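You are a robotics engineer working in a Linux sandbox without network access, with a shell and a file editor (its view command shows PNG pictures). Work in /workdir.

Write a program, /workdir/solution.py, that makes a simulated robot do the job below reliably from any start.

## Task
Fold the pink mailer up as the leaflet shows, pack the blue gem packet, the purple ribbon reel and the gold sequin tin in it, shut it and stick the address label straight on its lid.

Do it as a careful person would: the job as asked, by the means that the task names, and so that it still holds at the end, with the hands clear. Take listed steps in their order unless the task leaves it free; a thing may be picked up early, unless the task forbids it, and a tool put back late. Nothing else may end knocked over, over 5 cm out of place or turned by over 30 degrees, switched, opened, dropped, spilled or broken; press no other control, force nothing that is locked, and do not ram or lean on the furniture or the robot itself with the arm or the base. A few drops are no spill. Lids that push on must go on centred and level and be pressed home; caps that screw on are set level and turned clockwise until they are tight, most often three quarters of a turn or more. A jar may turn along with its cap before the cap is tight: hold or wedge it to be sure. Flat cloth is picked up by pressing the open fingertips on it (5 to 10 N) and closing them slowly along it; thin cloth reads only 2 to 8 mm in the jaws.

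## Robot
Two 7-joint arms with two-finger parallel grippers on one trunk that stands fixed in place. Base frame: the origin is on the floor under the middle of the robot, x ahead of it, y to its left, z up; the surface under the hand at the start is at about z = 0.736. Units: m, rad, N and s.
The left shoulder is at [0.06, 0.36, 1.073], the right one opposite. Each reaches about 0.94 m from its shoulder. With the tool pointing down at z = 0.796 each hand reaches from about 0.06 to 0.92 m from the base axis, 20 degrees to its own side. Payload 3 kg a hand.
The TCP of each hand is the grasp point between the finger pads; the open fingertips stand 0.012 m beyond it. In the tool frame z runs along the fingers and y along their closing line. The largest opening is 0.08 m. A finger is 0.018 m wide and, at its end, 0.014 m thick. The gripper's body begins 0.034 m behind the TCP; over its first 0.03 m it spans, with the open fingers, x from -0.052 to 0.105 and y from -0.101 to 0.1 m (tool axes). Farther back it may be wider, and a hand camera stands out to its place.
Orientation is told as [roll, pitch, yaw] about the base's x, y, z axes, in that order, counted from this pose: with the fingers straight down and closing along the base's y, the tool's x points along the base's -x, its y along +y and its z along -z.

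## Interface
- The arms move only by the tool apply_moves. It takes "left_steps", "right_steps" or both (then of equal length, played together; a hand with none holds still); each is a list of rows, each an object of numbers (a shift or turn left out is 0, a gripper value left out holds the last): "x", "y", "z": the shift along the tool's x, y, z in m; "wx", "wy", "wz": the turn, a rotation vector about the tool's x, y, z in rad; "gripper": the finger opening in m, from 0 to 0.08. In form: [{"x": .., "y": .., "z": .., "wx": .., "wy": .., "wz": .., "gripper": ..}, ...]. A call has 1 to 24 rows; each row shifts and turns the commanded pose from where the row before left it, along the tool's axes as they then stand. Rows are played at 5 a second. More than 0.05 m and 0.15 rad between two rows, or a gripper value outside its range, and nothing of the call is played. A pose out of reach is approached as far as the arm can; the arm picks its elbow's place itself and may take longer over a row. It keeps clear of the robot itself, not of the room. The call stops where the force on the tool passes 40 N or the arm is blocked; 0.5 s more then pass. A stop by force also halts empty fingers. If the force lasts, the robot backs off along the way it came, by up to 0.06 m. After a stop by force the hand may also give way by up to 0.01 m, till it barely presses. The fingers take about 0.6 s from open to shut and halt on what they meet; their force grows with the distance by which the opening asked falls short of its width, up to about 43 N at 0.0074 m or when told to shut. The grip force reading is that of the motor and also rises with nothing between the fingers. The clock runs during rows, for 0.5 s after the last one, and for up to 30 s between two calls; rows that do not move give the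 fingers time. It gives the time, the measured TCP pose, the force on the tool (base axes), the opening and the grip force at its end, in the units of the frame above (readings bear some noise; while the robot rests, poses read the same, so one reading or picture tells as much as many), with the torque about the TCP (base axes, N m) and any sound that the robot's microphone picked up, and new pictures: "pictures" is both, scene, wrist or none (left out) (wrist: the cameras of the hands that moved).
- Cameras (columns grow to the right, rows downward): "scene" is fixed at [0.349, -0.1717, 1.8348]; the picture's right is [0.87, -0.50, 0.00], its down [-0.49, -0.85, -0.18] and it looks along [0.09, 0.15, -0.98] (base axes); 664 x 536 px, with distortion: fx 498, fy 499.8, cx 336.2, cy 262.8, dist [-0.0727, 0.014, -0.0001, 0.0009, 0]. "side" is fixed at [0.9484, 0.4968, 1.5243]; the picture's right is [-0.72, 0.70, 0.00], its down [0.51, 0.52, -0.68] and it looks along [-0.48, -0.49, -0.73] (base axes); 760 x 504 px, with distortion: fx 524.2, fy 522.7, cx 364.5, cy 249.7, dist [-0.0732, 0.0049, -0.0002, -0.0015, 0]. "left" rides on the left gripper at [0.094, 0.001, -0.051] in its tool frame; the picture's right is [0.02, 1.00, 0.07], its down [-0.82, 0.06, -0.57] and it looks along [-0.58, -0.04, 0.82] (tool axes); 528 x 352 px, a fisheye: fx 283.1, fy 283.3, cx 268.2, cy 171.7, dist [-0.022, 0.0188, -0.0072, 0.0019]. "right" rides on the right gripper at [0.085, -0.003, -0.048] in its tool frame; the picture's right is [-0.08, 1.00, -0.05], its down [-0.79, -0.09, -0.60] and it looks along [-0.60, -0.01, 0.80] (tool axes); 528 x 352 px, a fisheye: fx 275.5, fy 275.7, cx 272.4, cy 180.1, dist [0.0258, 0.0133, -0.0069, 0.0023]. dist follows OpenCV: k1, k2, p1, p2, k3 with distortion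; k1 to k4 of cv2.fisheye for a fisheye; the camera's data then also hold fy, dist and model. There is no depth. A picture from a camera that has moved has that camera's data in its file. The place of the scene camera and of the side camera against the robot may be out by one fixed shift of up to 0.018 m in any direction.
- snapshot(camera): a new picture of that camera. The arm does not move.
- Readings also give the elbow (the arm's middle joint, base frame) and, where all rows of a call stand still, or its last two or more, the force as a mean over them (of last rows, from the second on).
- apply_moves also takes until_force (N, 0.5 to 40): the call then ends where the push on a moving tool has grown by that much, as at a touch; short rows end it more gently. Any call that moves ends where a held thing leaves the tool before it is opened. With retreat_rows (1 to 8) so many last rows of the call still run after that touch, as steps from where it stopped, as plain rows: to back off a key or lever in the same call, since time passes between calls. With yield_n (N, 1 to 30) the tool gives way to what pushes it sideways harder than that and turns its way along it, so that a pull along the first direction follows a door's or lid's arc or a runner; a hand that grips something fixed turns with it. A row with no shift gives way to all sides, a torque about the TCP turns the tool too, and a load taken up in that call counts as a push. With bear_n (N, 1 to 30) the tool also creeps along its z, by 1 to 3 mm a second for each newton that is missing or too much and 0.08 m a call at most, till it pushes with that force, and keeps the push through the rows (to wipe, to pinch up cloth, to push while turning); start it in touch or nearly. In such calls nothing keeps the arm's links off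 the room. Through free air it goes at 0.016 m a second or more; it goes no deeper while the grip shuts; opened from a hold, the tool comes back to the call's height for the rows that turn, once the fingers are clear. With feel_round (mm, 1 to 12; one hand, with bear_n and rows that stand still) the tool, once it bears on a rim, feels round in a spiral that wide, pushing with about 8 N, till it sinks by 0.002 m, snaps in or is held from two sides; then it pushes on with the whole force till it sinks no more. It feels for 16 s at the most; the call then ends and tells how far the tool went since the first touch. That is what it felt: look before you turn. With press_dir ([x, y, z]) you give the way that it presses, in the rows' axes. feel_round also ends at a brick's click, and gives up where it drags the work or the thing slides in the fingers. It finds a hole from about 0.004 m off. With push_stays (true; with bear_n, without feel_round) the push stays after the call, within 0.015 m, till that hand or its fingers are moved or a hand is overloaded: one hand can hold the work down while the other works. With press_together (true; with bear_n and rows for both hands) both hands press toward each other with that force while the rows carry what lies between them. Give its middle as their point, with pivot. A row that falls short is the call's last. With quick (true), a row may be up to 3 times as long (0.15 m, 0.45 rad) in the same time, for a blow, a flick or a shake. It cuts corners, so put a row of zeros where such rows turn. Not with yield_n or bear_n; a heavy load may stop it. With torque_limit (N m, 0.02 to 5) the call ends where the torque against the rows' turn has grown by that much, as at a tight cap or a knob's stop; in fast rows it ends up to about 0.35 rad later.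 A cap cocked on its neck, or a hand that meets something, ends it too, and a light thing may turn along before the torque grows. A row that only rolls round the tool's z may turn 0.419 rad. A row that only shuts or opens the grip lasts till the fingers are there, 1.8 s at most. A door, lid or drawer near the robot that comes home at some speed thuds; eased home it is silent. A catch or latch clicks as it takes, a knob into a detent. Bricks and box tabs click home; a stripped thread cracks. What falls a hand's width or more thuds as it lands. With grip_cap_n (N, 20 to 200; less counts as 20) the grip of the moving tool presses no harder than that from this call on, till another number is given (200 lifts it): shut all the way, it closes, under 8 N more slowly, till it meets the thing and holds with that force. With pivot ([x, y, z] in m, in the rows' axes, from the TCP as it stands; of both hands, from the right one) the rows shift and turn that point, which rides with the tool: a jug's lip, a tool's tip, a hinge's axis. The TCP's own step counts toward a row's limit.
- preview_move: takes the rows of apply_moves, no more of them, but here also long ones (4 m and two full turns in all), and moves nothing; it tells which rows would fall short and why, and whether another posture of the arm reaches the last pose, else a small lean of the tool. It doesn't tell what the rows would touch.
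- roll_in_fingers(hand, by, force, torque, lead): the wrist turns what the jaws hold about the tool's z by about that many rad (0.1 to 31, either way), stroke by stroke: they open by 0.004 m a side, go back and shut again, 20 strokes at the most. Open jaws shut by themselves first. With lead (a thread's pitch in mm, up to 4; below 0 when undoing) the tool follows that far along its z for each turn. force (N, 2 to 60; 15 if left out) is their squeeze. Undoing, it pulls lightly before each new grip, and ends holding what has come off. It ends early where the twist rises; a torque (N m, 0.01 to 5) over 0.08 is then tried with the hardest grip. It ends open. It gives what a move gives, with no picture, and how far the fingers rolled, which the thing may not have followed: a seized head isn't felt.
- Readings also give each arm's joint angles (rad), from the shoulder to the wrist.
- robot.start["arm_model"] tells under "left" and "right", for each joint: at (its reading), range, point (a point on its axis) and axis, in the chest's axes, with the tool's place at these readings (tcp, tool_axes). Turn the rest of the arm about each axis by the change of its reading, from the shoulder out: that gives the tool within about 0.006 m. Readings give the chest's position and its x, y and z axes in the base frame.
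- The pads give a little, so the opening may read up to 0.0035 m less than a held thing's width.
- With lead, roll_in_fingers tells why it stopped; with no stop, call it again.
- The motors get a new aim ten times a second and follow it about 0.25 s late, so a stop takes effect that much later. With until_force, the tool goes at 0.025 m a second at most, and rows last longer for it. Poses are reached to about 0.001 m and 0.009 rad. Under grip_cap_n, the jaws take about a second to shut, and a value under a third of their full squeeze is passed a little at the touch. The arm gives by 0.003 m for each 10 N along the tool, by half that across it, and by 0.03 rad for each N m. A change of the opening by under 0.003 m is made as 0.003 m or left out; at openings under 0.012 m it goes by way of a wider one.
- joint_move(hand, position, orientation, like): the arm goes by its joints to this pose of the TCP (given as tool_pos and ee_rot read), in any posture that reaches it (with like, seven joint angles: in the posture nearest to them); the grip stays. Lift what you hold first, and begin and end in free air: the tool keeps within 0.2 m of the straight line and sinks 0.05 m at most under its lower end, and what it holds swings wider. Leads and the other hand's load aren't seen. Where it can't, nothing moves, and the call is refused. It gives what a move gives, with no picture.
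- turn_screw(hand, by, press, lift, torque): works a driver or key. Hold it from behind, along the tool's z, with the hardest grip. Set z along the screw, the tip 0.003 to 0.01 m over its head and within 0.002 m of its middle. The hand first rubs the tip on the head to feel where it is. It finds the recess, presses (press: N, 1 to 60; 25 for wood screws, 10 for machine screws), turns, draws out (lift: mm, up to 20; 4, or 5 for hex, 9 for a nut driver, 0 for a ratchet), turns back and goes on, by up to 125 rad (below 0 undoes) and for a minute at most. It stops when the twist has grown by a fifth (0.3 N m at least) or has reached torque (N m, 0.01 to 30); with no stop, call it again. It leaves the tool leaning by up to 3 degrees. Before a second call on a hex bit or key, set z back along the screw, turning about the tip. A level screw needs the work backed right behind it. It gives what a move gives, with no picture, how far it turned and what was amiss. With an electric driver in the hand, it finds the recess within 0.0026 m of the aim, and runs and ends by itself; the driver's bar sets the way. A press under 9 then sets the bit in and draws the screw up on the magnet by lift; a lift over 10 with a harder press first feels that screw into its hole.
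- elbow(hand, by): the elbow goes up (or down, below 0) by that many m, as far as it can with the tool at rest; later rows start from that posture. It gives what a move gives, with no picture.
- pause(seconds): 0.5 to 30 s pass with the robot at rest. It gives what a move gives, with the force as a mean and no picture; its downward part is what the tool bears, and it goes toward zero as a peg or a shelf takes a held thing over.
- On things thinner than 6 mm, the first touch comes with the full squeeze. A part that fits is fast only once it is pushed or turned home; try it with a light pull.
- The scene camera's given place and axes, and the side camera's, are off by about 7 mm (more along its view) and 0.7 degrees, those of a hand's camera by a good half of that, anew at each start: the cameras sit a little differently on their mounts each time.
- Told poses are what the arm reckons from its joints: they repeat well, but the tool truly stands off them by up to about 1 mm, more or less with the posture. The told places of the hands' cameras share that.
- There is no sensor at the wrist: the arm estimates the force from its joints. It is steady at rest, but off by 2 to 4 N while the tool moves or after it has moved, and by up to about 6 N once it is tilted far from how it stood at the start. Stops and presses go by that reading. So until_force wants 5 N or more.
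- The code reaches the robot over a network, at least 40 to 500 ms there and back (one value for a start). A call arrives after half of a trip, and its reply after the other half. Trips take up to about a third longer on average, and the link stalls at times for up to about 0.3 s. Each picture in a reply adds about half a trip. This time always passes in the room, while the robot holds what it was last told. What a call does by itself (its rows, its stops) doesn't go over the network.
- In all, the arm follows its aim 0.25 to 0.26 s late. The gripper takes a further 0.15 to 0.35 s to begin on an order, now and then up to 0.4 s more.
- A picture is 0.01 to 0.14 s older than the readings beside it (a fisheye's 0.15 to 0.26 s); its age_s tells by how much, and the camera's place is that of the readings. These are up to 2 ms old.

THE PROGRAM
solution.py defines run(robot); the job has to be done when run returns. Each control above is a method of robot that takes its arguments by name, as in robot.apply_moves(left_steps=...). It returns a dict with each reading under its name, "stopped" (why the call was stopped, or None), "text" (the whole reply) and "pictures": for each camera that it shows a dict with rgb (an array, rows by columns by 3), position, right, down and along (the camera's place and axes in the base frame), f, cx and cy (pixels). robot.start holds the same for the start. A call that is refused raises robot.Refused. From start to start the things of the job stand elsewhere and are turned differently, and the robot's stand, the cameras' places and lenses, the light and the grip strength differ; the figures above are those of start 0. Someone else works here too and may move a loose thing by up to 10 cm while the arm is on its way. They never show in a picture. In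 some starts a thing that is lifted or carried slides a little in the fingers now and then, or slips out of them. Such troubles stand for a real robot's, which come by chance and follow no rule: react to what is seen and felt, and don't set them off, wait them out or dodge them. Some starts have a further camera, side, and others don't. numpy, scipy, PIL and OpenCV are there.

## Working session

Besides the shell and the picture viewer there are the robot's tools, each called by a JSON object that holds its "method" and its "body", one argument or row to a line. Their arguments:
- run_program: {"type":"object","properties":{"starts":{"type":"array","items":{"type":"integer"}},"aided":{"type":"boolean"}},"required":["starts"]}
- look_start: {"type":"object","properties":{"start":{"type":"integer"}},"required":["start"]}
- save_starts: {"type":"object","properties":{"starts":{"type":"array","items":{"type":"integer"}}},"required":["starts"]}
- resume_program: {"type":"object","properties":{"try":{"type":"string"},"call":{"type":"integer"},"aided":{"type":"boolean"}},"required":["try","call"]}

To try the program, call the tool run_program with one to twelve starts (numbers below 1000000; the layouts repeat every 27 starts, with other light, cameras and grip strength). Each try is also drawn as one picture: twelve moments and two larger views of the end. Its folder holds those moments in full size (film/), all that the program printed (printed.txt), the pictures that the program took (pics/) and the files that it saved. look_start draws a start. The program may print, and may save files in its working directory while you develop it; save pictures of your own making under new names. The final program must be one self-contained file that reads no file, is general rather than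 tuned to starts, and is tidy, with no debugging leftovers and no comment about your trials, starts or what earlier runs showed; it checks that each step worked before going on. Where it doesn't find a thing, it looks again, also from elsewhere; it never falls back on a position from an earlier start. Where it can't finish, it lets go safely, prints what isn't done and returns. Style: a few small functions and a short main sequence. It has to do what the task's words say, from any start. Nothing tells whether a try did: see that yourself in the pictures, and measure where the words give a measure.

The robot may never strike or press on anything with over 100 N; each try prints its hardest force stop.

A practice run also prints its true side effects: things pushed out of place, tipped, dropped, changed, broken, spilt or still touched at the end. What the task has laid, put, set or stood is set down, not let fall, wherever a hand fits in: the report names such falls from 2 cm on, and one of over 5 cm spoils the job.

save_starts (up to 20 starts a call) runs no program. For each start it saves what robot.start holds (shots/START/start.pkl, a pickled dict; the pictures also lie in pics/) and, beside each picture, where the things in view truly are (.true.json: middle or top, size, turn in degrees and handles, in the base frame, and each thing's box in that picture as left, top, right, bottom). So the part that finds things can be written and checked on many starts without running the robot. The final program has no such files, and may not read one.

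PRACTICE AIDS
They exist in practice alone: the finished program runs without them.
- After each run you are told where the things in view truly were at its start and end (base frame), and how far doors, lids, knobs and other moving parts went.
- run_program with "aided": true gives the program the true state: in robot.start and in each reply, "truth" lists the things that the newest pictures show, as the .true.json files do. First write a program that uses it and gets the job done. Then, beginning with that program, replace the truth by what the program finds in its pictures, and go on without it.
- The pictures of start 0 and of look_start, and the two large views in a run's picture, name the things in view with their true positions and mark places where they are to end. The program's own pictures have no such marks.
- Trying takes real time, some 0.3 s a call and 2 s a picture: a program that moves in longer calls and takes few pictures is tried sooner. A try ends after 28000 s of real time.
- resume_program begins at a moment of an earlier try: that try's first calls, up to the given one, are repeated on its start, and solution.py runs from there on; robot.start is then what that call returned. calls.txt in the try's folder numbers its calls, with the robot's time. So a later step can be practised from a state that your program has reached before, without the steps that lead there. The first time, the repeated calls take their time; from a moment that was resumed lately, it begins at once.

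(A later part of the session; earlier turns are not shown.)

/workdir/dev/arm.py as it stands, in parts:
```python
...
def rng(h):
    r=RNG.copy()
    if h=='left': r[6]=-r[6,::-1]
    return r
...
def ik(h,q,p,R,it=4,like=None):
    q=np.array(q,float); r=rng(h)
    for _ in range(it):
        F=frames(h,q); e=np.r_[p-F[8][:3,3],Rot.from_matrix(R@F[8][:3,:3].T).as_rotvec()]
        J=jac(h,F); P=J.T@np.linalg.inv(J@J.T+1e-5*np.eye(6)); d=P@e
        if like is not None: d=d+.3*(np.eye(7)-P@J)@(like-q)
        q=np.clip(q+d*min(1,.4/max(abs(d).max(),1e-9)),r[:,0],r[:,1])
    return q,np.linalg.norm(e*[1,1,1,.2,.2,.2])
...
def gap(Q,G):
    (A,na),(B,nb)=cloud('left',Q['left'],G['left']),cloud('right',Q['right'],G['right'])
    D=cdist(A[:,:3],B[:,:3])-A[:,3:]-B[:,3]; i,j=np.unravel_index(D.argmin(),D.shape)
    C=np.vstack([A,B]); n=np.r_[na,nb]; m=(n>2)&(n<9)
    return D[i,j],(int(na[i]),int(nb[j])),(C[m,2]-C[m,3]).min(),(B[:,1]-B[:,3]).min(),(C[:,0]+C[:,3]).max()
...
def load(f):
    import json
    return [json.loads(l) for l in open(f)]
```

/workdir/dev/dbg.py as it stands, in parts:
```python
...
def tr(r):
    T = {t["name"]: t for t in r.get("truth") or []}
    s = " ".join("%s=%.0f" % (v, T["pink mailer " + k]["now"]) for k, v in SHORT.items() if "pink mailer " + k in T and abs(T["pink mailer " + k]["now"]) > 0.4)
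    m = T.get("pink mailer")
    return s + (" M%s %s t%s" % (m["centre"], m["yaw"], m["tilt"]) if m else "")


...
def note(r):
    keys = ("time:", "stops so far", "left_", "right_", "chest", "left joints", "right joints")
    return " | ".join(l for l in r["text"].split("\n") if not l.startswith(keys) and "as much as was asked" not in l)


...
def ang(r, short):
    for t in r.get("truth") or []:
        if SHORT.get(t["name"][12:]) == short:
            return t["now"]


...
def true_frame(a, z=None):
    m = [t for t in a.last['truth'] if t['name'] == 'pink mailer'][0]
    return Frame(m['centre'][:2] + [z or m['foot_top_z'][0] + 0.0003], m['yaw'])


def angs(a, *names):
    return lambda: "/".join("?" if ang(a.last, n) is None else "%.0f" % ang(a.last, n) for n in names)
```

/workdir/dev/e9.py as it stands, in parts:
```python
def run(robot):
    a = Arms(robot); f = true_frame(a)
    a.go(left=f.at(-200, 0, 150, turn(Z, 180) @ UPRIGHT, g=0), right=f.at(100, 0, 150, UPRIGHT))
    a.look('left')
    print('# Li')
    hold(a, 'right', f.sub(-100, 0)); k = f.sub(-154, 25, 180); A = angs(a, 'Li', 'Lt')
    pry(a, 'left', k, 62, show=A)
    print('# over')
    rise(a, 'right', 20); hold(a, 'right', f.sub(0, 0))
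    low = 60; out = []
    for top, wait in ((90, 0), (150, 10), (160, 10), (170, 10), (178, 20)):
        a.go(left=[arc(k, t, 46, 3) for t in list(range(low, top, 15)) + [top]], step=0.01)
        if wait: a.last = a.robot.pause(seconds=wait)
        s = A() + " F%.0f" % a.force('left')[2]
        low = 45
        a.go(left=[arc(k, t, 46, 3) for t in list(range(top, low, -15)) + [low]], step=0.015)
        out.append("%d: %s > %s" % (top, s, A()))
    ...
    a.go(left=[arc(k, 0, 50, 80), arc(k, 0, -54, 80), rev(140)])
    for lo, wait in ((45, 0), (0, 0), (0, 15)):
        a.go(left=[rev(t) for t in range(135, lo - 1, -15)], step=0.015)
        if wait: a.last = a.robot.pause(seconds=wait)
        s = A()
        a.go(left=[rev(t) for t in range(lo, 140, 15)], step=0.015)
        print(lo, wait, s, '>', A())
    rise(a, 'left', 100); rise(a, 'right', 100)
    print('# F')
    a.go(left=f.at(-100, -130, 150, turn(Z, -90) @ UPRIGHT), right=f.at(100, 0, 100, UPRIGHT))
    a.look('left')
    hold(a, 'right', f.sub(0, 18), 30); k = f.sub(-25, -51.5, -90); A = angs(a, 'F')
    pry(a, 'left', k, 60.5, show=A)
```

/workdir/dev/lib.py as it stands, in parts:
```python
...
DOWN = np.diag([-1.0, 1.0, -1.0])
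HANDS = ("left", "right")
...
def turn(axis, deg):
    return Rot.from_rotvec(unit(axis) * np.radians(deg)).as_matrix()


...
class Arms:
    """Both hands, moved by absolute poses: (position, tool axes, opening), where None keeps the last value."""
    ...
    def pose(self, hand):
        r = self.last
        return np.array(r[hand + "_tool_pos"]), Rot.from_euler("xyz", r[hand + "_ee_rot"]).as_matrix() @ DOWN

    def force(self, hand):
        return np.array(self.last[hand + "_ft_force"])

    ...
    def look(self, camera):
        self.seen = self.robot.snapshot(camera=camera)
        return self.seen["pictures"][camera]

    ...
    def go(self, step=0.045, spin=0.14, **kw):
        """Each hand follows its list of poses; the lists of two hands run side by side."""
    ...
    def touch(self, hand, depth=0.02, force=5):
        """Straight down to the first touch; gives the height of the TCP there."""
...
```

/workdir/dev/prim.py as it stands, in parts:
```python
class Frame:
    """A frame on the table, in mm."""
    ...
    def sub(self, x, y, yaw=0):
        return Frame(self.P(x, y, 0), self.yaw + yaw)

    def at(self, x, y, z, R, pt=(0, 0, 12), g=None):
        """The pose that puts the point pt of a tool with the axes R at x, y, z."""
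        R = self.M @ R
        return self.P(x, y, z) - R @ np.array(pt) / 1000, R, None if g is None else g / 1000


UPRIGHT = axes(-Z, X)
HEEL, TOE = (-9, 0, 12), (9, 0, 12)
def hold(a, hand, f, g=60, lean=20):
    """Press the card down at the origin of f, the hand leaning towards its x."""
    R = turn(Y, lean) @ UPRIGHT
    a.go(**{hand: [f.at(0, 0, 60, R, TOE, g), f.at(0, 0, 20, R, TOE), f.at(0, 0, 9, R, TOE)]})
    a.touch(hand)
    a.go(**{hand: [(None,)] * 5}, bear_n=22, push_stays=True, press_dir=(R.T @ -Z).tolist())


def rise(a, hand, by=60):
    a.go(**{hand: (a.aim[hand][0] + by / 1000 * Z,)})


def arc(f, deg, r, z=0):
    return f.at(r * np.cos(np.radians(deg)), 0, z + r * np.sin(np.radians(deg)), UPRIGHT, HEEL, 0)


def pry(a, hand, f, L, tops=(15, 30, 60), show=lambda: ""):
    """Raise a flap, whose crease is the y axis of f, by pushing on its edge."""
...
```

```bash
cd /workdir; cat > dev/srch.py <<'E'
import sys,itertools
sys.path.insert(0,'/workdir/dev')
from tools import *
from arm import *
exec(open('/workdir/dev/prim.py').read())
NOM=np.array([.15,-.1,.12,2.35,0,.9,.25])
def solve(h,pose,like=NOM):
    best=None
    for q7 in (-2.5,-1,.3,1.5,2.8):
        q0=like.copy(); q0[6]=np.clip(q7,*rng(h)[6])
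        q,e=ik(h,q0,pose[0],pose[1],it=25)
        m=np.minimum(q-rng(h)[:,0],rng(h)[:,1]-q).min()
        if e<1e-3 and (best is None or abs(q-like)[:6].sum()<abs(best[0]-like)[:6].sum()): best=q,m
    return best or (None,-1)
E
cat > dev/a.py <<'E'
from srch import *
res=[]
for pusher in HANDS:
  holder=HANDS[pusher=='left']
  for cam,pt in ((0,HEEL),(180,TOE)):
    for d in range(-180,180,30):
      for lean,flip in ((22,0),(44,180)):
        g=9;mm=9
        for x in (.45,.6):
            f=Frame([x,0,.74],-90); k=f.sub(-20,-51.5,-90)
            qp,m1=solve(pusher,k.at(30,0,45,turn(Z,cam)@UPRIGHT,pt))
            qh,m2=solve(holder,f.sub(-20,25,d).at(0,0,3,turn(Y,lean)@turn(Z,flip)@UPRIGHT,HEEL if flip else TOE))
            mm=min(mm,m1,m2)
            if mm<0: break
            g=min(g,gap({pusher:qp,holder:qh},{pusher:0,holder:.02})[0])
        if mm>.1: res.append((round(g*1000),pusher,cam,d,lean,round(mm,2)))
for r in sorted(res)[::-1][:14]: print(*r)
E
python3 dev/a.py
```

```text
13 right 0 150 44 0.61
13 left 0 30 44 0.51
9 right 0 120 44 0.58
9 left 0 60 44 0.51
8 right 0 60 22 0.32
3 right 180 150 44 0.61
1 right 180 120 44 0.58
0 right 0 150 22 0.15
-6 right 180 60 22 0.32
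-10 left 0 0 44 0.51
-11 right 0 -180 22 0.6
-13 right 0 30 22 0.61
-13 right 0 -180 44 0.61
-19 right 180 150 22 0.15
```

```bash
cd /workdir; cat > dev/a.py <<'E'
from srch import *
for yaw,off,y0 in ((-90,40,0),(-90,0,.08),(-90,0,-.08),(-70,0,0),(-110,0,0),(-50,0,0),(-130,0,0)):
  res=[]
  for pusher in HANDS:
    holder=HANDS[pusher=='left']; s=-1 if pusher=='left' else 1
    for d in (0,30,60,90):
      d=d if s<0 else 180-d
      for lean,flip in ((22,0),(44,180)):
        g=9;mm=9
        for x in (.45,.6):
            f=Frame([x,y0,.74],yaw); k=f.sub(s*20,-51.5,-90)
            qp,m1=solve(pusher,k.at(45,0,30,UPRIGHT,HEEL))
            qh,m2=solve(holder,f.sub(s*(20-off),25,d).at(0,0,3,turn(Y,lean)@turn(Z,flip)@UPRIGHT,HEEL if flip else TOE))
            mm=min(mm,m1,m2)
            if mm<0: break
            o=gap({pusher:qp,holder:qh},{pusher:0,holder:.02}); g=min(g,o[0])
        if mm>.1: res.append((round(g*1000),o[1],pusher,d,lean,round(float(mm),2)))
  print(yaw,off,y0,*sorted(res)[::-1][:3])
E
python3 dev/a.py
```

```text
-90 40 0 (29, (8, 8), 'right', 120, 44, 0.48) (29, (8, 8), 'left', 60, 44, 0.48) (20, (8, 8), 'right', 150, 44, 0.48)
-90 0 0.08 (29, (8, 8), 'right', 90, 44, 0.39) (23, (8, 8), 'right', 120, 44, 0.65) (20, (8, 8), 'right', 150, 44, 0.69)
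-90 0 -0.08 (23, (8, 8), 'left', 60, 44, 0.65) (20, (8, 8), 'right', 150, 44, 0.31) (20, (8, 8), 'left', 30, 44, 0.7)
-70 0 0 (38, (8, 8), 'right', 120, 22, 0.13) (29, (8, 8), 'right', 90, 44, 0.38) (23, (8, 8), 'right', 120, 44, 0.43)
-110 0 0 (29, (8, 8), 'left', 90, 44, 0.38) (23, (8, 8), 'left', 60, 44, 0.43) (20, (8, 8), 'right', 150, 44, 0.58)
-50 0 0 (38, (8, 8), 'right', 120, 22, 0.36) (29, (8, 8), 'right', 90, 44, 0.42) (23, (8, 8), 'right', 120, 44, 0.42)
-130 0 0 (29, (8, 8), 'left', 90, 44, 0.42) (23, (8, 8), 'left', 60, 44, 0.42) (20, (8, 8), 'left', 30, 44, 0.42)
```

```bash
cd /workdir; python3 - <<'E'
s=open('dev/prim.py').read()
s=s.replace('''    R = turn(Y, lean) @ UPRIGHT
    a.go(**{hand: [f.at(0, 0, 60, R, TOE, g), f.at(0, 0, 20, R, TOE), f.at(0, 0, 9, R, TOE)]})''','''    R, pt = (turn(Y, lean) @ UPRIGHT, TOE) if lean < 25 else (turn(Y, lean) @ DOWN, HEEL)
    a.go(**{hand: [f.at(0, 0, 60, R, pt, g), f.at(0, 0, 20, R, pt), f.at(0, 0, 9, R, pt)]})''')
open('dev/prim.py','w').write(s)
s=open('dev/e9.py').read()
s=s[:s.index("    print('# F')")]
F='''    print('# F')
    a.go(right=f.at(100, -130, 150, turn(Z, -90) @ UPRIGHT, g=0), left=f.at(-100, 50, 100, turn(Z, -50) @ UPRIGHT))
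    a.look('right')
    hold(a, 'left', f.sub(-5, 25, 130), 50, 43); k = f.sub(25, -51.5, -90); A = angs(a, 'F')
    pry(a, 'right', k, 60.5, (15, 30, 50), show=A)
    a.go(right=[arc(k, 45, 90), f.at(100, -130, 150, turn(Z, -90) @ UPRIGHT)]); rise(a, 'left', 100)
'''
s=s.replace("    a.go(left=f.at(-200",F+"    a.go(left=f.at(-200").replace("f.sub(-100, 0)","f.sub(-96, 0)").replace("f.sub(0, 0)","f.sub(10, 0)").replace("62, show","62, (15, 30, 50), show")
open('dev/e9.py','w').write(s)
E
dev/mk prim.py dbg.py e9.py; python3 dev/mock.py 4
```

```text
F            gap   12 (8, 8)@13 joint (0.28, 'r4') low  14 ymin -0.49 xmax 0.70
Li           gap   20 (8, 8)@28 joint (0.53, 'l4') low  18 ymin -0.49 xmax 0.62
over         gap   13 (8, 8)@29 joint (0.61, 'l4') low  18 ymin -0.49 xmax 0.62
```

{"method": "run_program", "body": {
  "starts": [4],
  "aided": true
}}

```text
start 4: the program ran to its end; ended at 188 s after 56 calls; force stops 2, the hardest at 52 N; side effects: none; picture: runs/024_start4/film.png
truly, at the start (base frame, m): pink mailer middle [0.491, -0.016, 0.741], turned -90.0 degrees; blue gem packet middle [0.458, 0.375, 0.748], turned 4.0 degrees; pink mailer inside top [0.495, -0.016, 0.742], turned -90.0 degrees; purple ribbon reel middle [0.432, 0.299, 0.748], turned 99.0 degrees; gold sequin tin middle [0.336, -0.346, 0.747], turned 60.0 degrees; address label middle [0.581, -0.362, 0.815], turned -58.0 degrees; label feeder middle [0.622, -0.336, 0.777], turned -58.0 degrees; pink mailer right inner wall middle [0.49, -0.202, 0.741], turned to -0.0 degrees (shut 90.0, open 0.0); pink mailer right wall top middle [0.49, -0.169, 0.741], turned to -0.0 degrees (shut 90.0, open 0.0); pink mailer right back ear middle [0.571, -0.124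, 0.741], turned to 0.0 degrees (shut 90.0, open 0.0); pink mailer right outer wall middle [0.49, -0.135, 0.741], turned to -0.0 degrees (shut 90.0, open 0.0); pink mailer right lid wing middle [0.653, -0.117, 0.741], turned to 0.0 degrees (shut 90.0, open 0.0); pink mailer left inner wall middle [0.493, 0.17, 0.741], turned to -0.0 degrees (shut 90.0, open 0.0); pink mailer left wall top middle [0.493, 0.137, 0.741], turned to -0.0 degrees (shut 90.0, open 0.0); pink mailer right front ear middle [0.41, -0.123, 0.741], turned to -0.0 degrees (shut 90.0, open 0.0); pink mailer left outer wall middle [0.492, 0.103, 0.741], turned to -0.0 degrees (shut 90.0, open 0.0)
truly, at the end (base frame, m): pink mailer middle [0.498, -0.016, 0.741], turned -89.0 degrees; blue gem packet middle [0.458, 0.375, 0.748], turned 4.0 degrees; pink mailer inside top [0.502, -0.016, 0.742], turned -89.0 degrees; purple ribbon reel middle [0.432, 0.299, 0.748], turned 99.0 degrees; gold sequin tin middle [0.336, -0.346, 0.747], turned 60.0 degrees; address label middle [0.581, -0.362, 0.815], turned -58.0 degrees; pink mailer front wall middle [0.417, -0.017, 0.741], turned to 1.1 degrees (shut 90.0, open 0.0); pink mailer back wall middle [0.58, -0.015, 0.741], turned to 0.0 degrees (shut 90.0, open 0.0); pink mailer left outer wall middle [0.497, 0.103, 0.741], turned to 0.0 degrees (shut 90.0, open 0.0); pink mailer right outer wall middle [0.5, -0.135, 0.741], turned to 0.0 degrees (shut 90.0, open 0.0); pink mailer left wall top middle [0.497, 0.137, 0.741], turned to -0.1 degrees (shut 90.0, open 0.0); pink mailer left back ear middle [0.578, 0.093, 0.741], turned to 0.0 degrees (shut 90.0, open 0.0); pink mailer right front ear middle [0.419, -0.124, 0.741], turned to 0.0 degrees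 (shut 90.0, open 0.0); pink mailer left inner wall middle [0.496, 0.17, 0.741], turned to 1.0 degrees (shut 90.0, open 0.0); pink mailer right back ear middle [0.58, -0.122, 0.741], turned to 0.0 degrees (shut 90.0, open 0.0); pink mailer left front ear middle [0.417, 0.091, 0.741], turned to 0.0 degrees (shut 90.0, open 0.0)
truly, parts that move: pink mailer right inner wall turns from 90 (shut) to 0 (open) degrees: -0 at the start, -0 to -0 on the way, -0 at the end; pink mailer right wall top turns from 90 (shut) to 0 (open) degrees: -0 at the start, -0 to -0 on the way, -0 at the end; pink mailer right back ear turns from 90 (shut) to 0 (open) degrees: 0 at the start, 0 to 0 on the way, 0 at the end; pink mailer right outer wall turns from 90 (shut) to 0 (open) degrees: -0 at the start, -0 to -0 on the way, 0 at the end; pink mailer right lid wing turns from 90 (shut) to 0 (open) degrees: 0 at the start, 0 to 0 on the way, 0 at the end; pink mailer left inner wall turns from 90 (shut) to 0 (open) degrees: -0 at the start, -0 to 15.5 on the way, 1 at the end; pink mailer left wall top turns from 90 (shut) to 0 (open) degrees: -0 at the start, -0.1 to 13.3 on the way, -0.1 at the end; pink mailer right front ear turns from 90 (shut) to 0 (open) degrees: -0 at the start, -0 to -0 on the way, 0 at the end
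# F
  ! t=19 stopped in row 5 (right hand): the force on the tool passed its limit at 40 N (the readings are from after the stop); the commanded pose is now the measured one
1 >1 1 >1 1
# Li
1/1 >1/1 16/13 >0/-0 2/1
# over
  ! t=65 stopped in row 5 (right hand): the force on the tool passed its limit at 52 N (the readings are from after the stop); the commanded pose is now the measured one
90: 2/1 F1 > 2/1 | 150: 2/1 F2 > 2/1 | 160: 2/1 F-0 > 2/1 | 170: 2/1 F1 > 2/1 | 178: 2/1 F1 > 2/1
45 0 2/1 > 2/1
0 0 1/-0 > 1/-0
0 15 1/-0 > 1/-0
```

```bash
cd /workdir; cat > dev/lg.py <<'E'
"""lg.py run a b : calls a..b of a run in the mailer frame"""
import sys,glob; sys.path.insert(0,'/workdir/dev')
from arm import *
from lib import *
exec(open('/workdir/dev/dbg.py').read())
L=load(glob.glob('/workdir/runs/%s*/log.txt'%sys.argv[1])[0]); m=None
for i,(n,kw,r) in enumerate(L):
    m=([t for t in r.get('truth') or [] if t['name']=='pink mailer']+[m])[0]
    if i==0: z=m['foot_top_z'][0]+.0003
    if not int(sys.argv[2])<=i<=int(sys.argv[3]) or 'left_tool_pos' not in r: continue
    M=turn(Z,m['yaw']); O=np.array(m['centre'][:2]+[z]); s=''
    for h in HANDS:
        if h+'_steps' in kw or len(sys.argv)>4:
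            R=Rot.from_euler('xyz',r[h+'_ee_rot']).as_matrix()@DOWN
            s+=' %s(%.0f %.0f %.1f)F(%.0f %.0f %.0f)g%.0f'%(h[0],*(M.T@(r[h+'_tool_pos']+R[:,2]*.012-O)*1000),*(M.T@r[h+'_ft_force']),r[h+'_gripper_width']*1000)
    g=gap({h:np.array(r[h+'_joint angles']) for h in HANDS},{h:r[h+'_gripper_width'] for h in HANDS})
    print(i,'%.0fs'%r['time'],s,'gap%.0f'%(g[0]*1000) if g[0]<.03 else '',tr(r).split('M')[0],'M%.0f,%.0f,%.0f'%(O[0]*1000,O[1]*1000,m['yaw']),note(r)[:50])
E
python3 dev/lg.py 024 3 9 b; python3 dev/lg.py 024 19 30 b
```

```text
3 5s  l(-1 20 14.3)F(6 0 -0)g50 r(100 -130 149.8)F(2 1 0)g0    M491,-16,-90 
4 7s  l(-1 20 8.3)F(5 -0 1)g50 r(100 -130 149.8)F(2 1 0)g0    M491,-16,-90 
5 9s  l(-1 21 7.9)F(3 -4 22)g50 r(100 -130 150.0)F(2 1 0)g0    M491,-16,-90 
6 10s  l(-1 21 7.9)F(3 -4 22)g50 r(24 -128 5.8)F(1 -0 0)g0    M491,-16,-90 
7 12s  l(-1 21 7.9)F(3 -4 22)g50 r(25 -128 0.5)F(1 0 0)g0    M491,-16,-90 
8 15s  l(-1 20 7.7)F(1 -2 22)g50 r(25 -115 14.5)F(1 1 -0)g0  F=1  M494,-16,-90 
9 17s  l(-1 20 7.7)F(2 -1 22)g50 r(24 -129 3.5)F(1 0 1)g0  F=1  M494,-16,-90 
19 39s  l(-201 -1 149.6)F(2 -0 2)g0 r(-105 -4 6.6)F(1 0 2)g60  F=1  M497,-16,-89 
20 41s  l(-201 -1 149.8)F(2 -0 2)g0 r(-105 -4 6.2)F(5 -5 21)g60  F=1  M497,-16,-89 
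21 42s  l(-233 24 5.2)F(2 1 2)g0 r(-105 -3 6.2)F(5 -5 21)g60  F=1  M497,-16,-89 
22 44s  l(-233 24 0.1)F(2 0 0)g0 r(-105 -3 6.2)F(5 -5 22)g60  F=1  M497,-16,-89 
23 48s  l(-217 24 13.4)F(1 1 0)g0 r(-105 -3 6.2)F(4 -4 21)g60  F=1 Lt=1 Li=1  M497,-16,-89 
24 49s  l(-230 23 3.1)F(3 1 2)g0 r(-105 -3 6.2)F(5 -5 22)g60  F=1 Lt=1 Li=1  M497,-16,-89 
25 53s  l(-216 21 27.9)F(-12 1 5)g0 r(-104 -5 6.2)F(6 -4 21)g60 gap30 F=1 Lt=13 Li=16  M497,-16,-90 
26 55s  l(-231 22 2.6)F(1 -0 1)g0 r(-105 -4 6.2)F(4 -4 21)g60  F=1 Li=0  M498,-16,-89 
27 61s  l(-201 22 37.4)F(1 -1 -0)g0 r(-105 -4 6.2)F(3 -4 21)g60 gap20 F=1 Lt=1 Li=2  M498,-16,-89 
28 62s  l(-198 23 41.0)F(1 -3 -1)g0 r(-105 -4 6.2)F(4 -4 22)g60 gap18 F=1 Lt=1 Li=2  M498,-16,-89 
29 63s  l(-198 24 40.6)F(1 -2 -0)g0 r(-105 -3 16.7)F(1 1 2)g60 gap16 F=1 Lt=1 Li=2  M497,-16,-89 
30 65s  l(-198 23 41.2)F(3 -0 1)g0 r(2 -6 6.5)F(1 -1 2)g60  F=1 Lt=1 Li=2  M498,-16,-89 stopped in row 5 (right hand): the force on the to
```

```bash
cd /workdir; cat > dev/a.py <<'E'
import sys; sys.path.insert(0,'/workdir/dev')
from arm import *
L=load('runs/020_start4/log.txt')
for n,kw,r in L[12:]:
    T={t['name']:t for t in r['truth']}
    print(r['left_tool_pos'][2],[T['pink mailer left '+k]['now'] for k in ('inner wall','wall top','outer wall')],T['pink mailer left inner wall']['handles'][0][2],T['pink mailer']['foot_top_z'])
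L=load('runs/022_start4/log.txt')
o=[]
for n,kw,r in L[148:195]:
    T={t['name']:t for t in r['truth']}
    if r['left_ft_force'][1]>5: o.append((round(r['left_tool_pos'][2]*1000-751,1),round(T['pink mailer left inner wall']['handles'][0][2]*1000-741),T['pink mailer left outer wall']['now']))
print(o)
E
python3 dev/a.py
```

```text
0.7508 [0.0, -0.0, -0.0] 0.741 [0.739, 0.742]
0.7509 [0.0, -0.0, 0.0] 0.741 [0.739, 0.742]
0.7517 [0.0, -0.0, 0.4] 0.742 [0.739, 0.742]
0.7526 [0.0, -0.0, 0.8] 0.743 [0.739, 0.742]
0.7538 [0.0, -0.0, 1.2] 0.743 [0.739, 0.742]
0.7542 [0.0, 0.0, 1.6] 0.744 [0.739, 0.742]
0.7561 [0.0, 0.3, 2.3] 0.746 [0.739, 0.742]
0.7577 [0.6, 0.9, 2.4] 0.747 [0.739, 0.742]
0.7623 [1.1, 1.0, -0.0] 0.743 [0.739, 0.742]
[(11.6, 10, -0.0), (11.9, 10, -0.0), (12.0, 10, -0.0), (11.6, 10, -0.0), (11.1, 10, -0.0), (12.6, 10, -0.0), (12.5, 10, -0.0), (12.6, 10, -0.0), (12.6, 10, -0.0), (12.6, 11, -0.0), (12.9, 10, -0.0), (12.9, 10, -0.0)]
```

```bash
cd /workdir; cat > dev/e10.py <<'E'

def run(robot):
    a = Arms(robot); f = true_frame(a)
    a.go(left=f.at(-200, 0, 150, turn(Z, 180) @ UPRIGHT, g=0), right=f.at(100, 0, 150, UPRIGHT))
    a.look('left')
    a.go(left=f.at(-240, 0, 100, turn(Z, 180) @ UPRIGHT, g=0), right=f.at(-90, 10, 60, turn(Y, 20) @ UPRIGHT))
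    hold(a, 'right', f.sub(-96, 10)); k = f.sub(-152.6, 28, 180); L = 63.4
    a.go(left=[arc(k, 0, L + 7, 60), arc(k, 0, L + 7, 20)]); a.go(left=arc(k, 0, L + 7, 6))
    k.O[2] = a.touch('left') - .012
    def P(t, r, z, roll=0):
        return k.at(r * np.cos(np.radians(t)), 0, z + r * np.sin(np.radians(t)), turn(Y, roll) @ UPRIGHT, HEEL, 0)
    for dz, roll, dt in ((0, 0, 2), (.7, 0, 2), (0, 0, .7), (0, -1, 2), (0, .6, 2)):
        out = []
        for c0, c1 in ((3, 4), (4, 8), (2, 12), (8, 10)):
            for top in (12, 18, 24):
                a.go(step=.008, left=[P(0, L + 5, 20), P(0, L - 8, 20), P(0, L - 8, 6)] + [P(0, L - 8, 3)] * 3 + [P(0, L - 8, 6)] * 2 + [P(0, L + 6, 6)] * 2)
                b = ang(a.last, 'Li') + ang(a.last, 'Lt')
                if a.go(step=.003, left=[P(0, L + 5, dz)] * 2 + [P(0, L - c0, dz)] * 2):
                    a.go(right=[(None,)] * 5, bear_n=25, push_stays=True)
                z = (a.pose('left')[0][2] - .012 - k.O[2]) * 1000
                a.go(left=[P(t, L - c0 - (c1 - c0) * t / 24, dz, roll * t) for t in np.linspace(0, top, int(top / dt) + 1)[1:]])
                out.append("%s%.0f(%.1f)" % ('*' * (b > .7), ang(a.last, 'Li') + ang(a.last, 'Lt'), z))
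                a.go(step=.008, left=[P(top, L + 10, 0)] * 2)
            out.append('|')
        print(dz, roll, dt, *out, tr(a.last).split('M')[1])
E
dev/mk prim.py dbg.py e10.py; python3 dev/mock.py 4
```

```text
             gap   -6 (6, 6)@196 joint (0.21, 'l7') low  18 ymin -0.49 xmax 0.62
```

{"method": "run_program", "body": {
  "starts": [4],
  "aided": true
}}

```text
start 4: the program ran to its end; ended at 647 s after 258 calls; force stops 1, the hardest at 40 N; side effects: kit box left side is still touched; picture: runs/025_start4/film.png
truly, at the start (base frame, m): pink mailer middle [0.491, -0.016, 0.741], turned -90.0 degrees; blue gem packet middle [0.458, 0.375, 0.748], turned 4.0 degrees; pink mailer inside top [0.495, -0.016, 0.742], turned -90.0 degrees; purple ribbon reel middle [0.432, 0.299, 0.748], turned 99.0 degrees; gold sequin tin middle [0.336, -0.346, 0.747], turned 60.0 degrees; address label middle [0.581, -0.362, 0.815], turned -58.0 degrees; label feeder middle [0.622, -0.336, 0.777], turned -58.0 degrees; pink mailer right inner wall middle [0.49, -0.202, 0.741], turned to -0.0 degrees (shut 90.0, open 0.0); pink mailer right wall top middle [0.49, -0.169, 0.741], turned to -0.0 degrees (shut 90.0, open 0.0); pink mailer right back ear middle [0.571, -0.124, 0.741], turned to 0.0 degrees (shut 90.0, open 0.0); pink mailer right outer wall middle [0.49, -0.135, 0.741], turned to -0.0 degrees (shut 90.0, open 0.0); pink mailer right lid wing middle [0.653, -0.117, 0.741], turned to 0.0 degrees (shut 90.0, open 0.0); pink mailer left inner wall middle [0.493, 0.17, 0.741], turned to -0.0 degrees (shut 90.0, open 0.0); pink mailer left wall top middle [0.493, 0.137, 0.741], turned to -0.0 degrees (shut 90.0, open 0.0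); pink mailer right front ear middle [0.41, -0.123, 0.741], turned to -0.0 degrees (shut 90.0, open 0.0); pink mailer left outer wall middle [0.492, 0.103, 0.741], turned to -0.0 degrees (shut 90.0, open 0.0)
truly, at the end (base frame, m): pink mailer middle [0.497, -0.014, 0.741], turned -90.0 degrees; blue gem packet middle [0.458, 0.375, 0.748], turned 4.0 degrees; pink mailer inside top [0.501, -0.014, 0.742], turned -90.0 degrees; purple ribbon reel middle [0.432, 0.299, 0.748], turned 99.0 degrees; gold sequin tin middle [0.336, -0.346, 0.747], turned 60.0 degrees; address label middle [0.581, -0.362, 0.815], turned -58.0 degrees; pink mailer left outer wall middle [0.497, 0.105, 0.741], turned to 0.0 degrees (shut 90.0, open 0.0); pink mailer left wall top middle [0.497, 0.139, 0.741], turned to 0.9 degrees (shut 90.0, open 0.0); pink mailer left inner wall middle [0.498, 0.172, 0.742], turned to 1.1 degrees (shut 90.0, open 0.0); pink mailer left back ear middle [0.578, 0.093, 0.741], turned to 0.0 degrees (shut 90.0, open 0.0); pink mailer left front ear middle [0.417, 0.094, 0.741], turned to 0.0 degrees (shut 90.0, open 0.0); pink mailer back wall middle [0.579, -0.014, 0.741], turned to 0.0 degrees (shut 90.0, open 0.0); pink mailer front wall middle [0.415, -0.014, 0.741], turned to 0.0 degrees (shut 90.0, open 0.0); pink mailer left lid wing middle [0.66, 0.085, 0.741], turned to 0.0 degrees (shut 90.0, open 0.0); pink mailer lid middle [0.659, -0.015, 0.741], turned to 0.0 degrees (shut 90.0, open 0.0); pink mailer right back ear middle [0.577, -0.122, 0.741], turned to 0.0 degrees (shut 90.0, open 0.0)
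truly, parts that move: pink mailer right inner wall turns from 90 (shut) to 0 (open) degrees: -0 at the start, -0 to -0 on the way, -0 at the end; pink mailer right wall top turns from 90 (shut) to 0 (open) degrees: -0 at the start, -0 to -0 on the way, -0 at the end; pink mailer right back ear turns from 90 (shut) to 0 (open) degrees: 0 at the start, 0 to 0 on the way, 0 at the end; pink mailer right outer wall turns from 90 (shut) to 0 (open) degrees: -0 at the start, -0 to -0 on the way, 0 at the end; pink mailer right lid wing turns from 90 (shut) to 0 (open) degrees: 0 at the start, 0 to 0 on the way, 0 at the end; pink mailer left inner wall turns from 90 (shut) to 0 (open) degrees: -0 at the start, -0.1 to 10.6 on the way, 1.1 at the end; pink mailer left wall top turns from 90 (shut) to 0 (open) degrees: -0 at the start, -0 to 9.5 on the way, 0.9 at the end; pink mailer right front ear turns from 90 (shut) to 0 (open) degrees: -0 at the start, -0 to -0 on the way, -0 at the end
0 0 2 2(0.0) 2(0.1) 2(0.0) | 12(0.0) 18(-0.2) 2(0.1) | 2(0.1) 2(0.2) 2(0.2) | 10(0.0) 2(0.0) 2(0.2) | [0.493, -0.016, 0.741] -91.0 t0
0.7 0 2 1(0.6) 2(0.5) 3(1.0) | 2(0.7) 2(1.3) 2(1.1) | 2(0.4) 2(1.1) 2(0.6) | 1(0.8) 1(1.1) 2(0.7) | [0.493, -0.016, 0.741] -91.0 t0
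0 0 0.7 2(0.3) 2(0.0) 3(-0.1) | 2(-0.2) 2(0.3) 2(0.0) | 2(0.0) 2(-0.1) 1(-0.1) | 2(0.1) 2(0.1) 2(0.1) | [0.493, -0.016, 0.741] -91.0 t0
0 -1 2 0(-0.1) 0(-0.1) 0(-0.2) | 1(0.0) 1(0.2) 0(0.1) | 0(-0.1) 0(0.1) 0(-0.2) | 10(0.1) 15(0.1) 20(0.1) | [0.493, -0.016, 0.741] -91.0 t0
  ! t=630 stopped in row 7 (left hand): the force on the tool passed its limit at 40 N (the readings are from after the stop); the commanded pose is now the measured one
0 0.6 2 0(-0.1) 0(-0.2) 0(-0.1) | 0(0.1) 0(0.0) 0(0.0) | 0(0.1) 0(0.0) 0(-0.1) | *2(0.0) *19(0.7) 2(0.0) | [0.497, -0.014, 0.741] -90.0 t0
```

```bash
cd /workdir; cat > dev/e10.py <<'E'

def run(robot):
    a = Arms(robot); f = true_frame(a)
    a.go(left=f.at(-200, 0, 150, turn(Z, 180) @ UPRIGHT, g=0), right=f.at(100, 0, 150, UPRIGHT))
    a.look('left')
    a.go(left=f.at(-240, 0, 100, turn(Z, 180) @ UPRIGHT, g=0), right=f.at(-90, 10, 60, turn(Y, 20) @ UPRIGHT))
    hold(a, 'right', f.sub(-96, 10)); k = f.sub(-152.6, 28, 180); L = 63.4
    a.go(left=[arc(k, 0, L + 7, 60), arc(k, 0, L + 7, 20)]); a.go(left=arc(k, 0, L + 7, 6))
    k.O[2] = a.touch('left') - .012
    def P(t, r, z, roll=0):
        return k.at(r * np.cos(np.radians(t)), 0, z + r * np.sin(np.radians(t)), turn(Y, roll) @ UPRIGHT, HEEL, 0)
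    def st():
        p, R = a.pose('left'); q = k.M.T @ (p + R @ np.array(HEEL) / 1000 - k.O) * 1000; F = k.M.T @ a.force('left')
        t, i = np.radians([ang(a.last, 'Lt'), ang(a.last, 'Lt') + ang(a.last, 'Li')])
        return q[0], q[2], F[0], F[2], 6.8 * np.cos(t) - 3.4 + 60 * np.cos(i), 6.8 * np.sin(t) + 60 * np.sin(i)
    out = []
    for z in (2, 1, 0, -1, -2, -3, -4, -3, -2, -1, 0, 1):
        a.go(left=[P(0, L + 7, z)] * 3); s = st(); out.append("%d:%.1f,%.0f" % (z, s[1], s[3]))
    print(k.O[2], *out)
    for c, dz in ((3, -.5), (6, -.5), (10, -.5)):
        a.go(step=.008, left=[P(0, L + 5, 20), P(0, L - 8, 20), P(0, L - 8, 6)] + [P(0, L - 8, 3)] * 3 + [P(0, L - 8, 6)] * 2 + [P(0, L + 6, 6)] * 2)
        a.go(step=.001, left=[P(0, L + 5, dz)] * 2 + [P(0, L - c, dz)] * 2)
        out = []
        for t in np.arange(0, 25, 1.5):
            a.go(left=P(t, L - c, dz)); s = st()
            out.append("%.1f:%.1f,%.1f,%.0f" % (s[1], s[1] - s[5], s[0] - s[4], s[2]))
            if s[1] - s[5] > 4: break
        print(c, *out)
E
dev/mk prim.py dbg.py e10.py; python3 dev/mock.py 4
```

```text
             gap   30 (8, 8)@40 joint (0.48, 'l4') low  18 ymin -0.49 xmax 0.62
```

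{"method": "run_program", "body": {
  "starts": [4],
  "aided": true
}}

```text
start 4: the program ran to its end; ended at 85 s after 59 calls; force stops 0; side effects: kit box left side is still touched; kit box left inner is still touched; picture: runs/026_start4/film.png
truly, at the start (base frame, m): pink mailer middle [0.491, -0.016, 0.741], turned -90.0 degrees; blue gem packet middle [0.458, 0.375, 0.748], turned 4.0 degrees; pink mailer inside top [0.495, -0.016, 0.742], turned -90.0 degrees; purple ribbon reel middle [0.432, 0.299, 0.748], turned 99.0 degrees; gold sequin tin middle [0.336, -0.346, 0.747], turned 60.0 degrees; address label middle [0.581, -0.362, 0.815], turned -58.0 degrees; label feeder middle [0.622, -0.336, 0.777], turned -58.0 degrees; pink mailer right inner wall middle [0.49, -0.202, 0.741], turned to -0.0 degrees (shut 90.0, open 0.0); pink mailer right wall top middle [0.49, -0.169, 0.741], turned to -0.0 degrees (shut 90.0, open 0.0); pink mailer right back ear middle [0.571, -0.124, 0.741], turned to 0.0 degrees (shut 90.0, open 0.0); pink mailer right outer wall middle [0.49, -0.135, 0.741], turned to -0.0 degrees (shut 90.0, open 0.0); pink mailer right lid wing middle [0.653, -0.117, 0.741], turned to 0.0 degrees (shut 90.0, open 0.0); pink mailer left inner wall middle [0.493, 0.17, 0.741], turned to -0.0 degrees (shut 90.0, open 0.0); pink mailer left wall top middle [0.493, 0.137, 0.741], turned to -0.0 degrees (shut 90.0, open 0.0); pink mailer right front ear middle [0.41, -0.123, 0.741], turned to -0.0 degrees (shut 90.0, open 0.0); pink mailer left outer wall middle [0.492, 0.103, 0.741], turned to -0.0 degrees (shut 90.0, open 0.0)
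truly, at the end (base frame, m): pink mailer middle [0.493, -0.017, 0.741], turned -91.0 degrees; blue gem packet middle [0.458, 0.375, 0.748], turned 4.0 degrees; pink mailer inside top [0.497, -0.017, 0.742], turned -91.0 degrees; purple ribbon reel middle [0.432, 0.299, 0.748], turned 99.0 degrees; gold sequin tin middle [0.336, -0.346, 0.747], turned 60.0 degrees; address label middle [0.581, -0.362, 0.815], turned -58.0 degrees; pink mailer left outer wall middle [0.495, 0.102, 0.741], turned to -0.0 degrees (shut 90.0, open 0.0); pink mailer left inner wall middle [0.496, 0.166, 0.754], turned to 12.2 degrees (shut 90.0, open 0.0); pink mailer left wall top middle [0.495, 0.136, 0.742], turned to 10.6 degrees (shut 90.0, open 0.0); pink mailer left back ear middle [0.575, 0.089, 0.741], turned to 0.0 degrees (shut 90.0, open 0.0); pink mailer left front ear middle [0.414, 0.091, 0.741], turned to 0.0 degrees (shut 90.0, open 0.0); pink mailer back wall middle [0.575, -0.018, 0.741], turned to 0.0 degrees (shut 90.0, open 0.0); pink mailer front wall middle [0.412, -0.016, 0.741], turned to 0.0 degrees (shut 90.0, open 0.0); pink mailer left lid wing middle [0.657, 0.08, 0.741], turned to 0.0 degrees (shut 90.0, open 0.0); pink mailer lid middle [0.656, -0.019, 0.741], turned to -0.0 degrees (shut 90.0, open 0.0); pink mailer right outer wall middle [0.492, -0.136, 0.741], turned to -0.0 degrees (shut 90.0, open 0.0)
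truly, parts that move: pink mailer right inner wall turns from 90 (shut) to 0 (open) degrees: -0 at the start, -0 to -0 on the way, -0 at the end; pink mailer right wall top turns from 90 (shut) to 0 (open) degrees: -0 at the start, -0 to -0 on the way, -0 at the end; pink mailer right back ear turns from 90 (shut) to 0 (open) degrees: 0 at the start, 0 to 0 on the way, 0 at the end; pink mailer right outer wall turns from 90 (shut) to 0 (open) degrees: -0 at the start, -0 to -0 on the way, -0 at the end; pink mailer right lid wing turns from 90 (shut) to 0 (open) degrees: 0 at the start, 0 to 0 on the way, 0 at the end; pink mailer left inner wall turns from 90 (shut) to 0 (open) degrees: -0 at the start, -0.1 to 12.2 on the way, 12.2 at the end; pink mailer left wall top turns from 90 (shut) to 0 (open) degrees: -0 at the start, -0 to 10.6 on the way, 10.6 at the end; pink mailer right front ear turns from 90 (shut) to 0 (open) degrees: -0 at the start, -0 to -0 on the way, -0 at the end
0.7389 2:1.9,1 1:0.6,0 0:0.1,-0 -1:-0.2,1 -2:-0.2,4 -3:-0.2,6 -4:-0.2,9 -3:-0.2,9 -2:-0.2,6 -1:-0.2,4 0:-0.2,1 1:0.2,-1
3 -0.2:-0.2,-0.5,6 0.6:-0.2,-0.2,6 1.5:-0.4,-0.5,6 3.5:-0.4,-0.2,5 4.9:1.2,-0.5,4 7.1:2.2,-0.7,4 8.9:6.3,-3.4,-2
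6 -0.1:-0.1,-0.6,9 0.5:-0.3,-0.6,8 1.8:-0.2,-0.5,9 3.7:-0.3,-0.7,8 5.1:-0.4,-0.8,8 6.7:0.0,-0.7,7 7.5:2.4,-1.0,7 10.2:7.8,-5.9,-2
10 -0.2:-0.7,-1.9,15 0.3:-0.7,-2.1,14 2.2:-0.6,-2.2,14 3.1:-0.6,-2.2,14 4.7:-0.9,-2.2,13 6.1:-0.7,-2.4,14 7.5:-1.0,-2.5,14 9.1:-0.7,-2.5,14 10.5:-0.9,-2.4,14 13.0:-2.0,-2.3,12 14.2:-1.9,-2.5,13 15.4:-2.2,-2.3,13 17.1:-2.1,-2.3,13 17.9:-2.1,-2.4,13 19.3:-2.1,-2.1,13 20.5:-2.0,-2.0,14 22.4:-2.1,-2.3,14
```

```bash
cd /workdir; cat > dev/e10.py <<'E'

def run(robot):
  a = Arms(robot); f = true_frame(a)
  a.go(left=f.at(-200, 0, 150, turn(Z, 180) @ UPRIGHT, g=0), right=f.at(100, 0, 150, UPRIGHT))
  a.look('left')
  for names, h, k, L in ((['lbe'], (40, 77), (-85, 77), 47), (['Li', 'Lt'], (-96, 10), (-152.6, 28), 63.4)):
    f = true_frame(a)
    a.go(left=f.at(-240, 0, 100, turn(Z, 180) @ UPRIGHT, g=0), right=f.at(*h, 60, turn(Y, 20) @ UPRIGHT))
    hold(a, 'right', f.sub(*h), 20); k = f.sub(*k, 180)
    a.go(left=[arc(k, 0, L + 7, 60), arc(k, 0, L + 7, 20)]); a.go(left=arc(k, 0, L + 7, 6))
    k.O[2] = a.touch('left') - .012
    def P(t, r, z, yaw=0):
        return k.at(r * np.cos(np.radians(t)), 0, z + r * np.sin(np.radians(t)), turn(Z, yaw) @ UPRIGHT, (-9, -14, 12) if yaw else HEEL, 0)
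    A = lambda: sum(ang(a.last, n) for n in names)
    for yaw, pre in ((0, 4), (0, 8), (25, 0), (25, 4)):
        out = []
        for c in (3, 5, 8):
            for dz in (-1.5, -.3, .8):
                a.go(step=.008, left=[P(0, L + 5, 20), P(0, L - 8, 20), P(0, L - 8, 6)] + [P(0, L - 8, 2)] * 3 + [P(0, L - 8, 6)] * 2 + [P(0, L + 6, 6, yaw)] * 2)
                s = ''
                for top in [pre] * (pre > 0) + [12]:
                    if a.go(step=.0015, left=[P(0, L + 4, dz, yaw)] * 2 + [P(0, L - c, dz, yaw)] * 2 + [P(t, L - c, dz, yaw) for t in np.linspace(0, top, int(top / 2) + 1)[1:]] + [(None,)] * (10 if top == 12 else 1) + [P(top, L + 4, dz, yaw)] * (top < 12)):
                        a.go(right=[(None,)] * 5, bear_n=25, push_stays=True)
                    s += "%.0f" % A() if top == 12 else "%.1f>" % A()
                out.append(s)
                a.go(step=.008, left=[P(top, L + 10, 0, yaw)] * 2)
            out.append('|')
        print(yaw, pre, *out, tr(a.last).split('M')[1][:14])
    rise(a, 'left'); rise(a, 'right')
E
dev/mk prim.py dbg.py e10.py; python3 dev/mock.py 4
```

```text
             gap   30 (8, 8)@389 joint (0.48, 'l4') low  18 ymin -0.49 xmax 0.68
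```

{"method": "run_program", "body": {
  "starts": [4],
  "aided": true
}}

```text
start 4: the program ran to its end; ended at 1314 s after 392 calls; force stops 1, the hardest at 40 N; side effects: none; picture: runs/027_start4/film.png
truly, at the start (base frame, m): pink mailer middle [0.491, -0.016, 0.741], turned -90.0 degrees; blue gem packet middle [0.458, 0.375, 0.748], turned 4.0 degrees; pink mailer inside top [0.495, -0.016, 0.742], turned -90.0 degrees; purple ribbon reel middle [0.432, 0.299, 0.748], turned 99.0 degrees; gold sequin tin middle [0.336, -0.346, 0.747], turned 60.0 degrees; address label middle [0.581, -0.362, 0.815], turned -58.0 degrees; label feeder middle [0.622, -0.336, 0.777], turned -58.0 degrees; pink mailer right inner wall middle [0.49, -0.202, 0.741], turned to -0.0 degrees (shut 90.0, open 0.0); pink mailer right wall top middle [0.49, -0.169, 0.741], turned to -0.0 degrees (shut 90.0, open 0.0); pink mailer right back ear middle [0.571, -0.124, 0.741], turned to 0.0 degrees (shut 90.0, open 0.0); pink mailer right outer wall middle [0.49, -0.135, 0.741], turned to -0.0 degrees (shut 90.0, open 0.0); pink mailer right lid wing middle [0.653, -0.117, 0.741], turned to 0.0 degrees (shut 90.0, open 0.0); pink mailer left inner wall middle [0.493, 0.17, 0.741], turned to -0.0 degrees (shut 90.0, open 0.0); pink mailer left wall top middle [0.493, 0.137, 0.741], turned to -0.0 degrees (shut 90.0, open 0.0); pink mailer right front ear middle [0.41, -0.123, 0.741], turned to -0.0 degrees (shut 90.0, open 0.0); pink mailer left outer wall middle [0.492, 0.103, 0.741], turned to -0.0 degrees (shut 90.0, open 0.0)
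truly, at the end (base frame, m): pink mailer middle [0.485, -0.017, 0.741], turned -96.0 degrees; blue gem packet middle [0.458, 0.375, 0.748], turned 4.0 degrees; pink mailer inside top [0.489, -0.017, 0.742], turned -96.0 degrees; purple ribbon reel middle [0.432, 0.299, 0.748], turned 99.0 degrees; gold sequin tin middle [0.336, -0.346, 0.747], turned 60.0 degrees; address label middle [0.581, -0.362, 0.815], turned -58.0 degrees; pink mailer left outer wall middle [0.499, 0.102, 0.741], turned to 0.0 degrees (shut 90.0, open 0.0); pink mailer left wall top middle [0.503, 0.135, 0.741], turned to 0.1 degrees (shut 90.0, open 0.0); pink mailer left back ear middle [0.578, 0.081, 0.741], turned to 0.8 degrees (shut 90.0, open 0.0); pink mailer left inner wall middle [0.506, 0.168, 0.741], turned to -0.1 degrees (shut 90.0, open 0.0); pink mailer left front ear middle [0.417, 0.099, 0.741], turned to 0.1 degrees (shut 90.0, open 0.0); pink mailer back wall middle [0.567, -0.026, 0.741], turned to -0.0 degrees (shut 90.0, open 0.0); pink mailer front wall middle [0.404, -0.007, 0.741], turned to 0.0 degrees (shut 90.0, open 0.0); pink mailer left lid wing middle [0.658, 0.064, 0.741], turned to 0.0 degrees (shut 90.0, open 0.0); pink mailer lid middle [0.647, -0.035, 0.741], turned to 0.0 degrees (shut 90.0, open 0.0); pink mailer right outer wall middle [0.472, -0.135, 0.741], turned to 0.0 degrees (shut 90.0, open 0.0)
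truly, parts that move: pink mailer right inner wall turns from 90 (shut) to 0 (open) degrees: -0 at the start, -0 to -0 on the way, -0 at the end; pink mailer right wall top turns from 90 (shut) to 0 (open) degrees: -0 at the start, -0 to -0 on the way, -0 at the end; pink mailer right back ear turns from 90 (shut) to 0 (open) degrees: 0 at the start, 0 to 0.1 on the way, 0 at the end; pink mailer right outer wall turns from 90 (shut) to 0 (open) degrees: -0 at the start, -0 to -0 on the way, 0 at the end; pink mailer right lid wing turns from 90 (shut) to 0 (open) degrees: 0 at the start, 0 to 0 on the way, 0 at the end; pink mailer left inner wall turns from 90 (shut) to 0 (open) degrees: -0 at the start, -0.1 to 7.6 on the way, -0.1 at the end; pink mailer left wall top turns from 90 (shut) to 0 (open) degrees: -0 at the start, -0 to 7.1 on the way, 0.1 at the end; pink mailer right front ear turns from 90 (shut) to 0 (open) degrees: -0 at the start, -0 to -0 on the way, -0 at the end
0 4 1.3>0 1.4>1 1.3>1 | 1.2>11 1.1>1 0.9>1 | 1.3>10 1.2>0 1.0>1 | [0.494, -0.017
0 8 1.3>1 1.4>1 1.3>1 | 1.2>1 1.1>1 1.1>1 | 1.1>1 1.1>1 1.1>1 | [0.494, -0.017
25 0 1 1 1 | 1 1 1 | 1 1 1 | [0.494, -0.016
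25 4 1.0>1 1.0>1 1.0>1 | 1.0>1 1.0>1 1.0>1 | 1.0>1 1.0>1 1.0>1 | [0.494, -0.016
  ! t=640 stopped in row 3 (right hand): the force on the tool passed its limit at 40 N (the readings are from after the stop); the commanded pose is now the measured one
0 4 2.1>12 2.5>14 2.6>15 | 2.3>12 2.5>13 2.6>14 | 1.9>11 2.6>13 2.5>14 | [0.488, -0.019
0 8 2.2>13 1.5>14 2.1>14 | 1.9>13 1.8>13 1.5>13 | 1.9>13 1.8>12 0.0>0 | [0.486, -0.018
25 0 12 0 0 | 0 0 0 | 0 0 0 | [0.486, -0.016
25 4 0.0>0 0.0>0 0.0>0 | 0.0>0 0.0>0 0.0>0 | 0.0>0 0.0>0 0.0>0 | [0.486, -0.016
```

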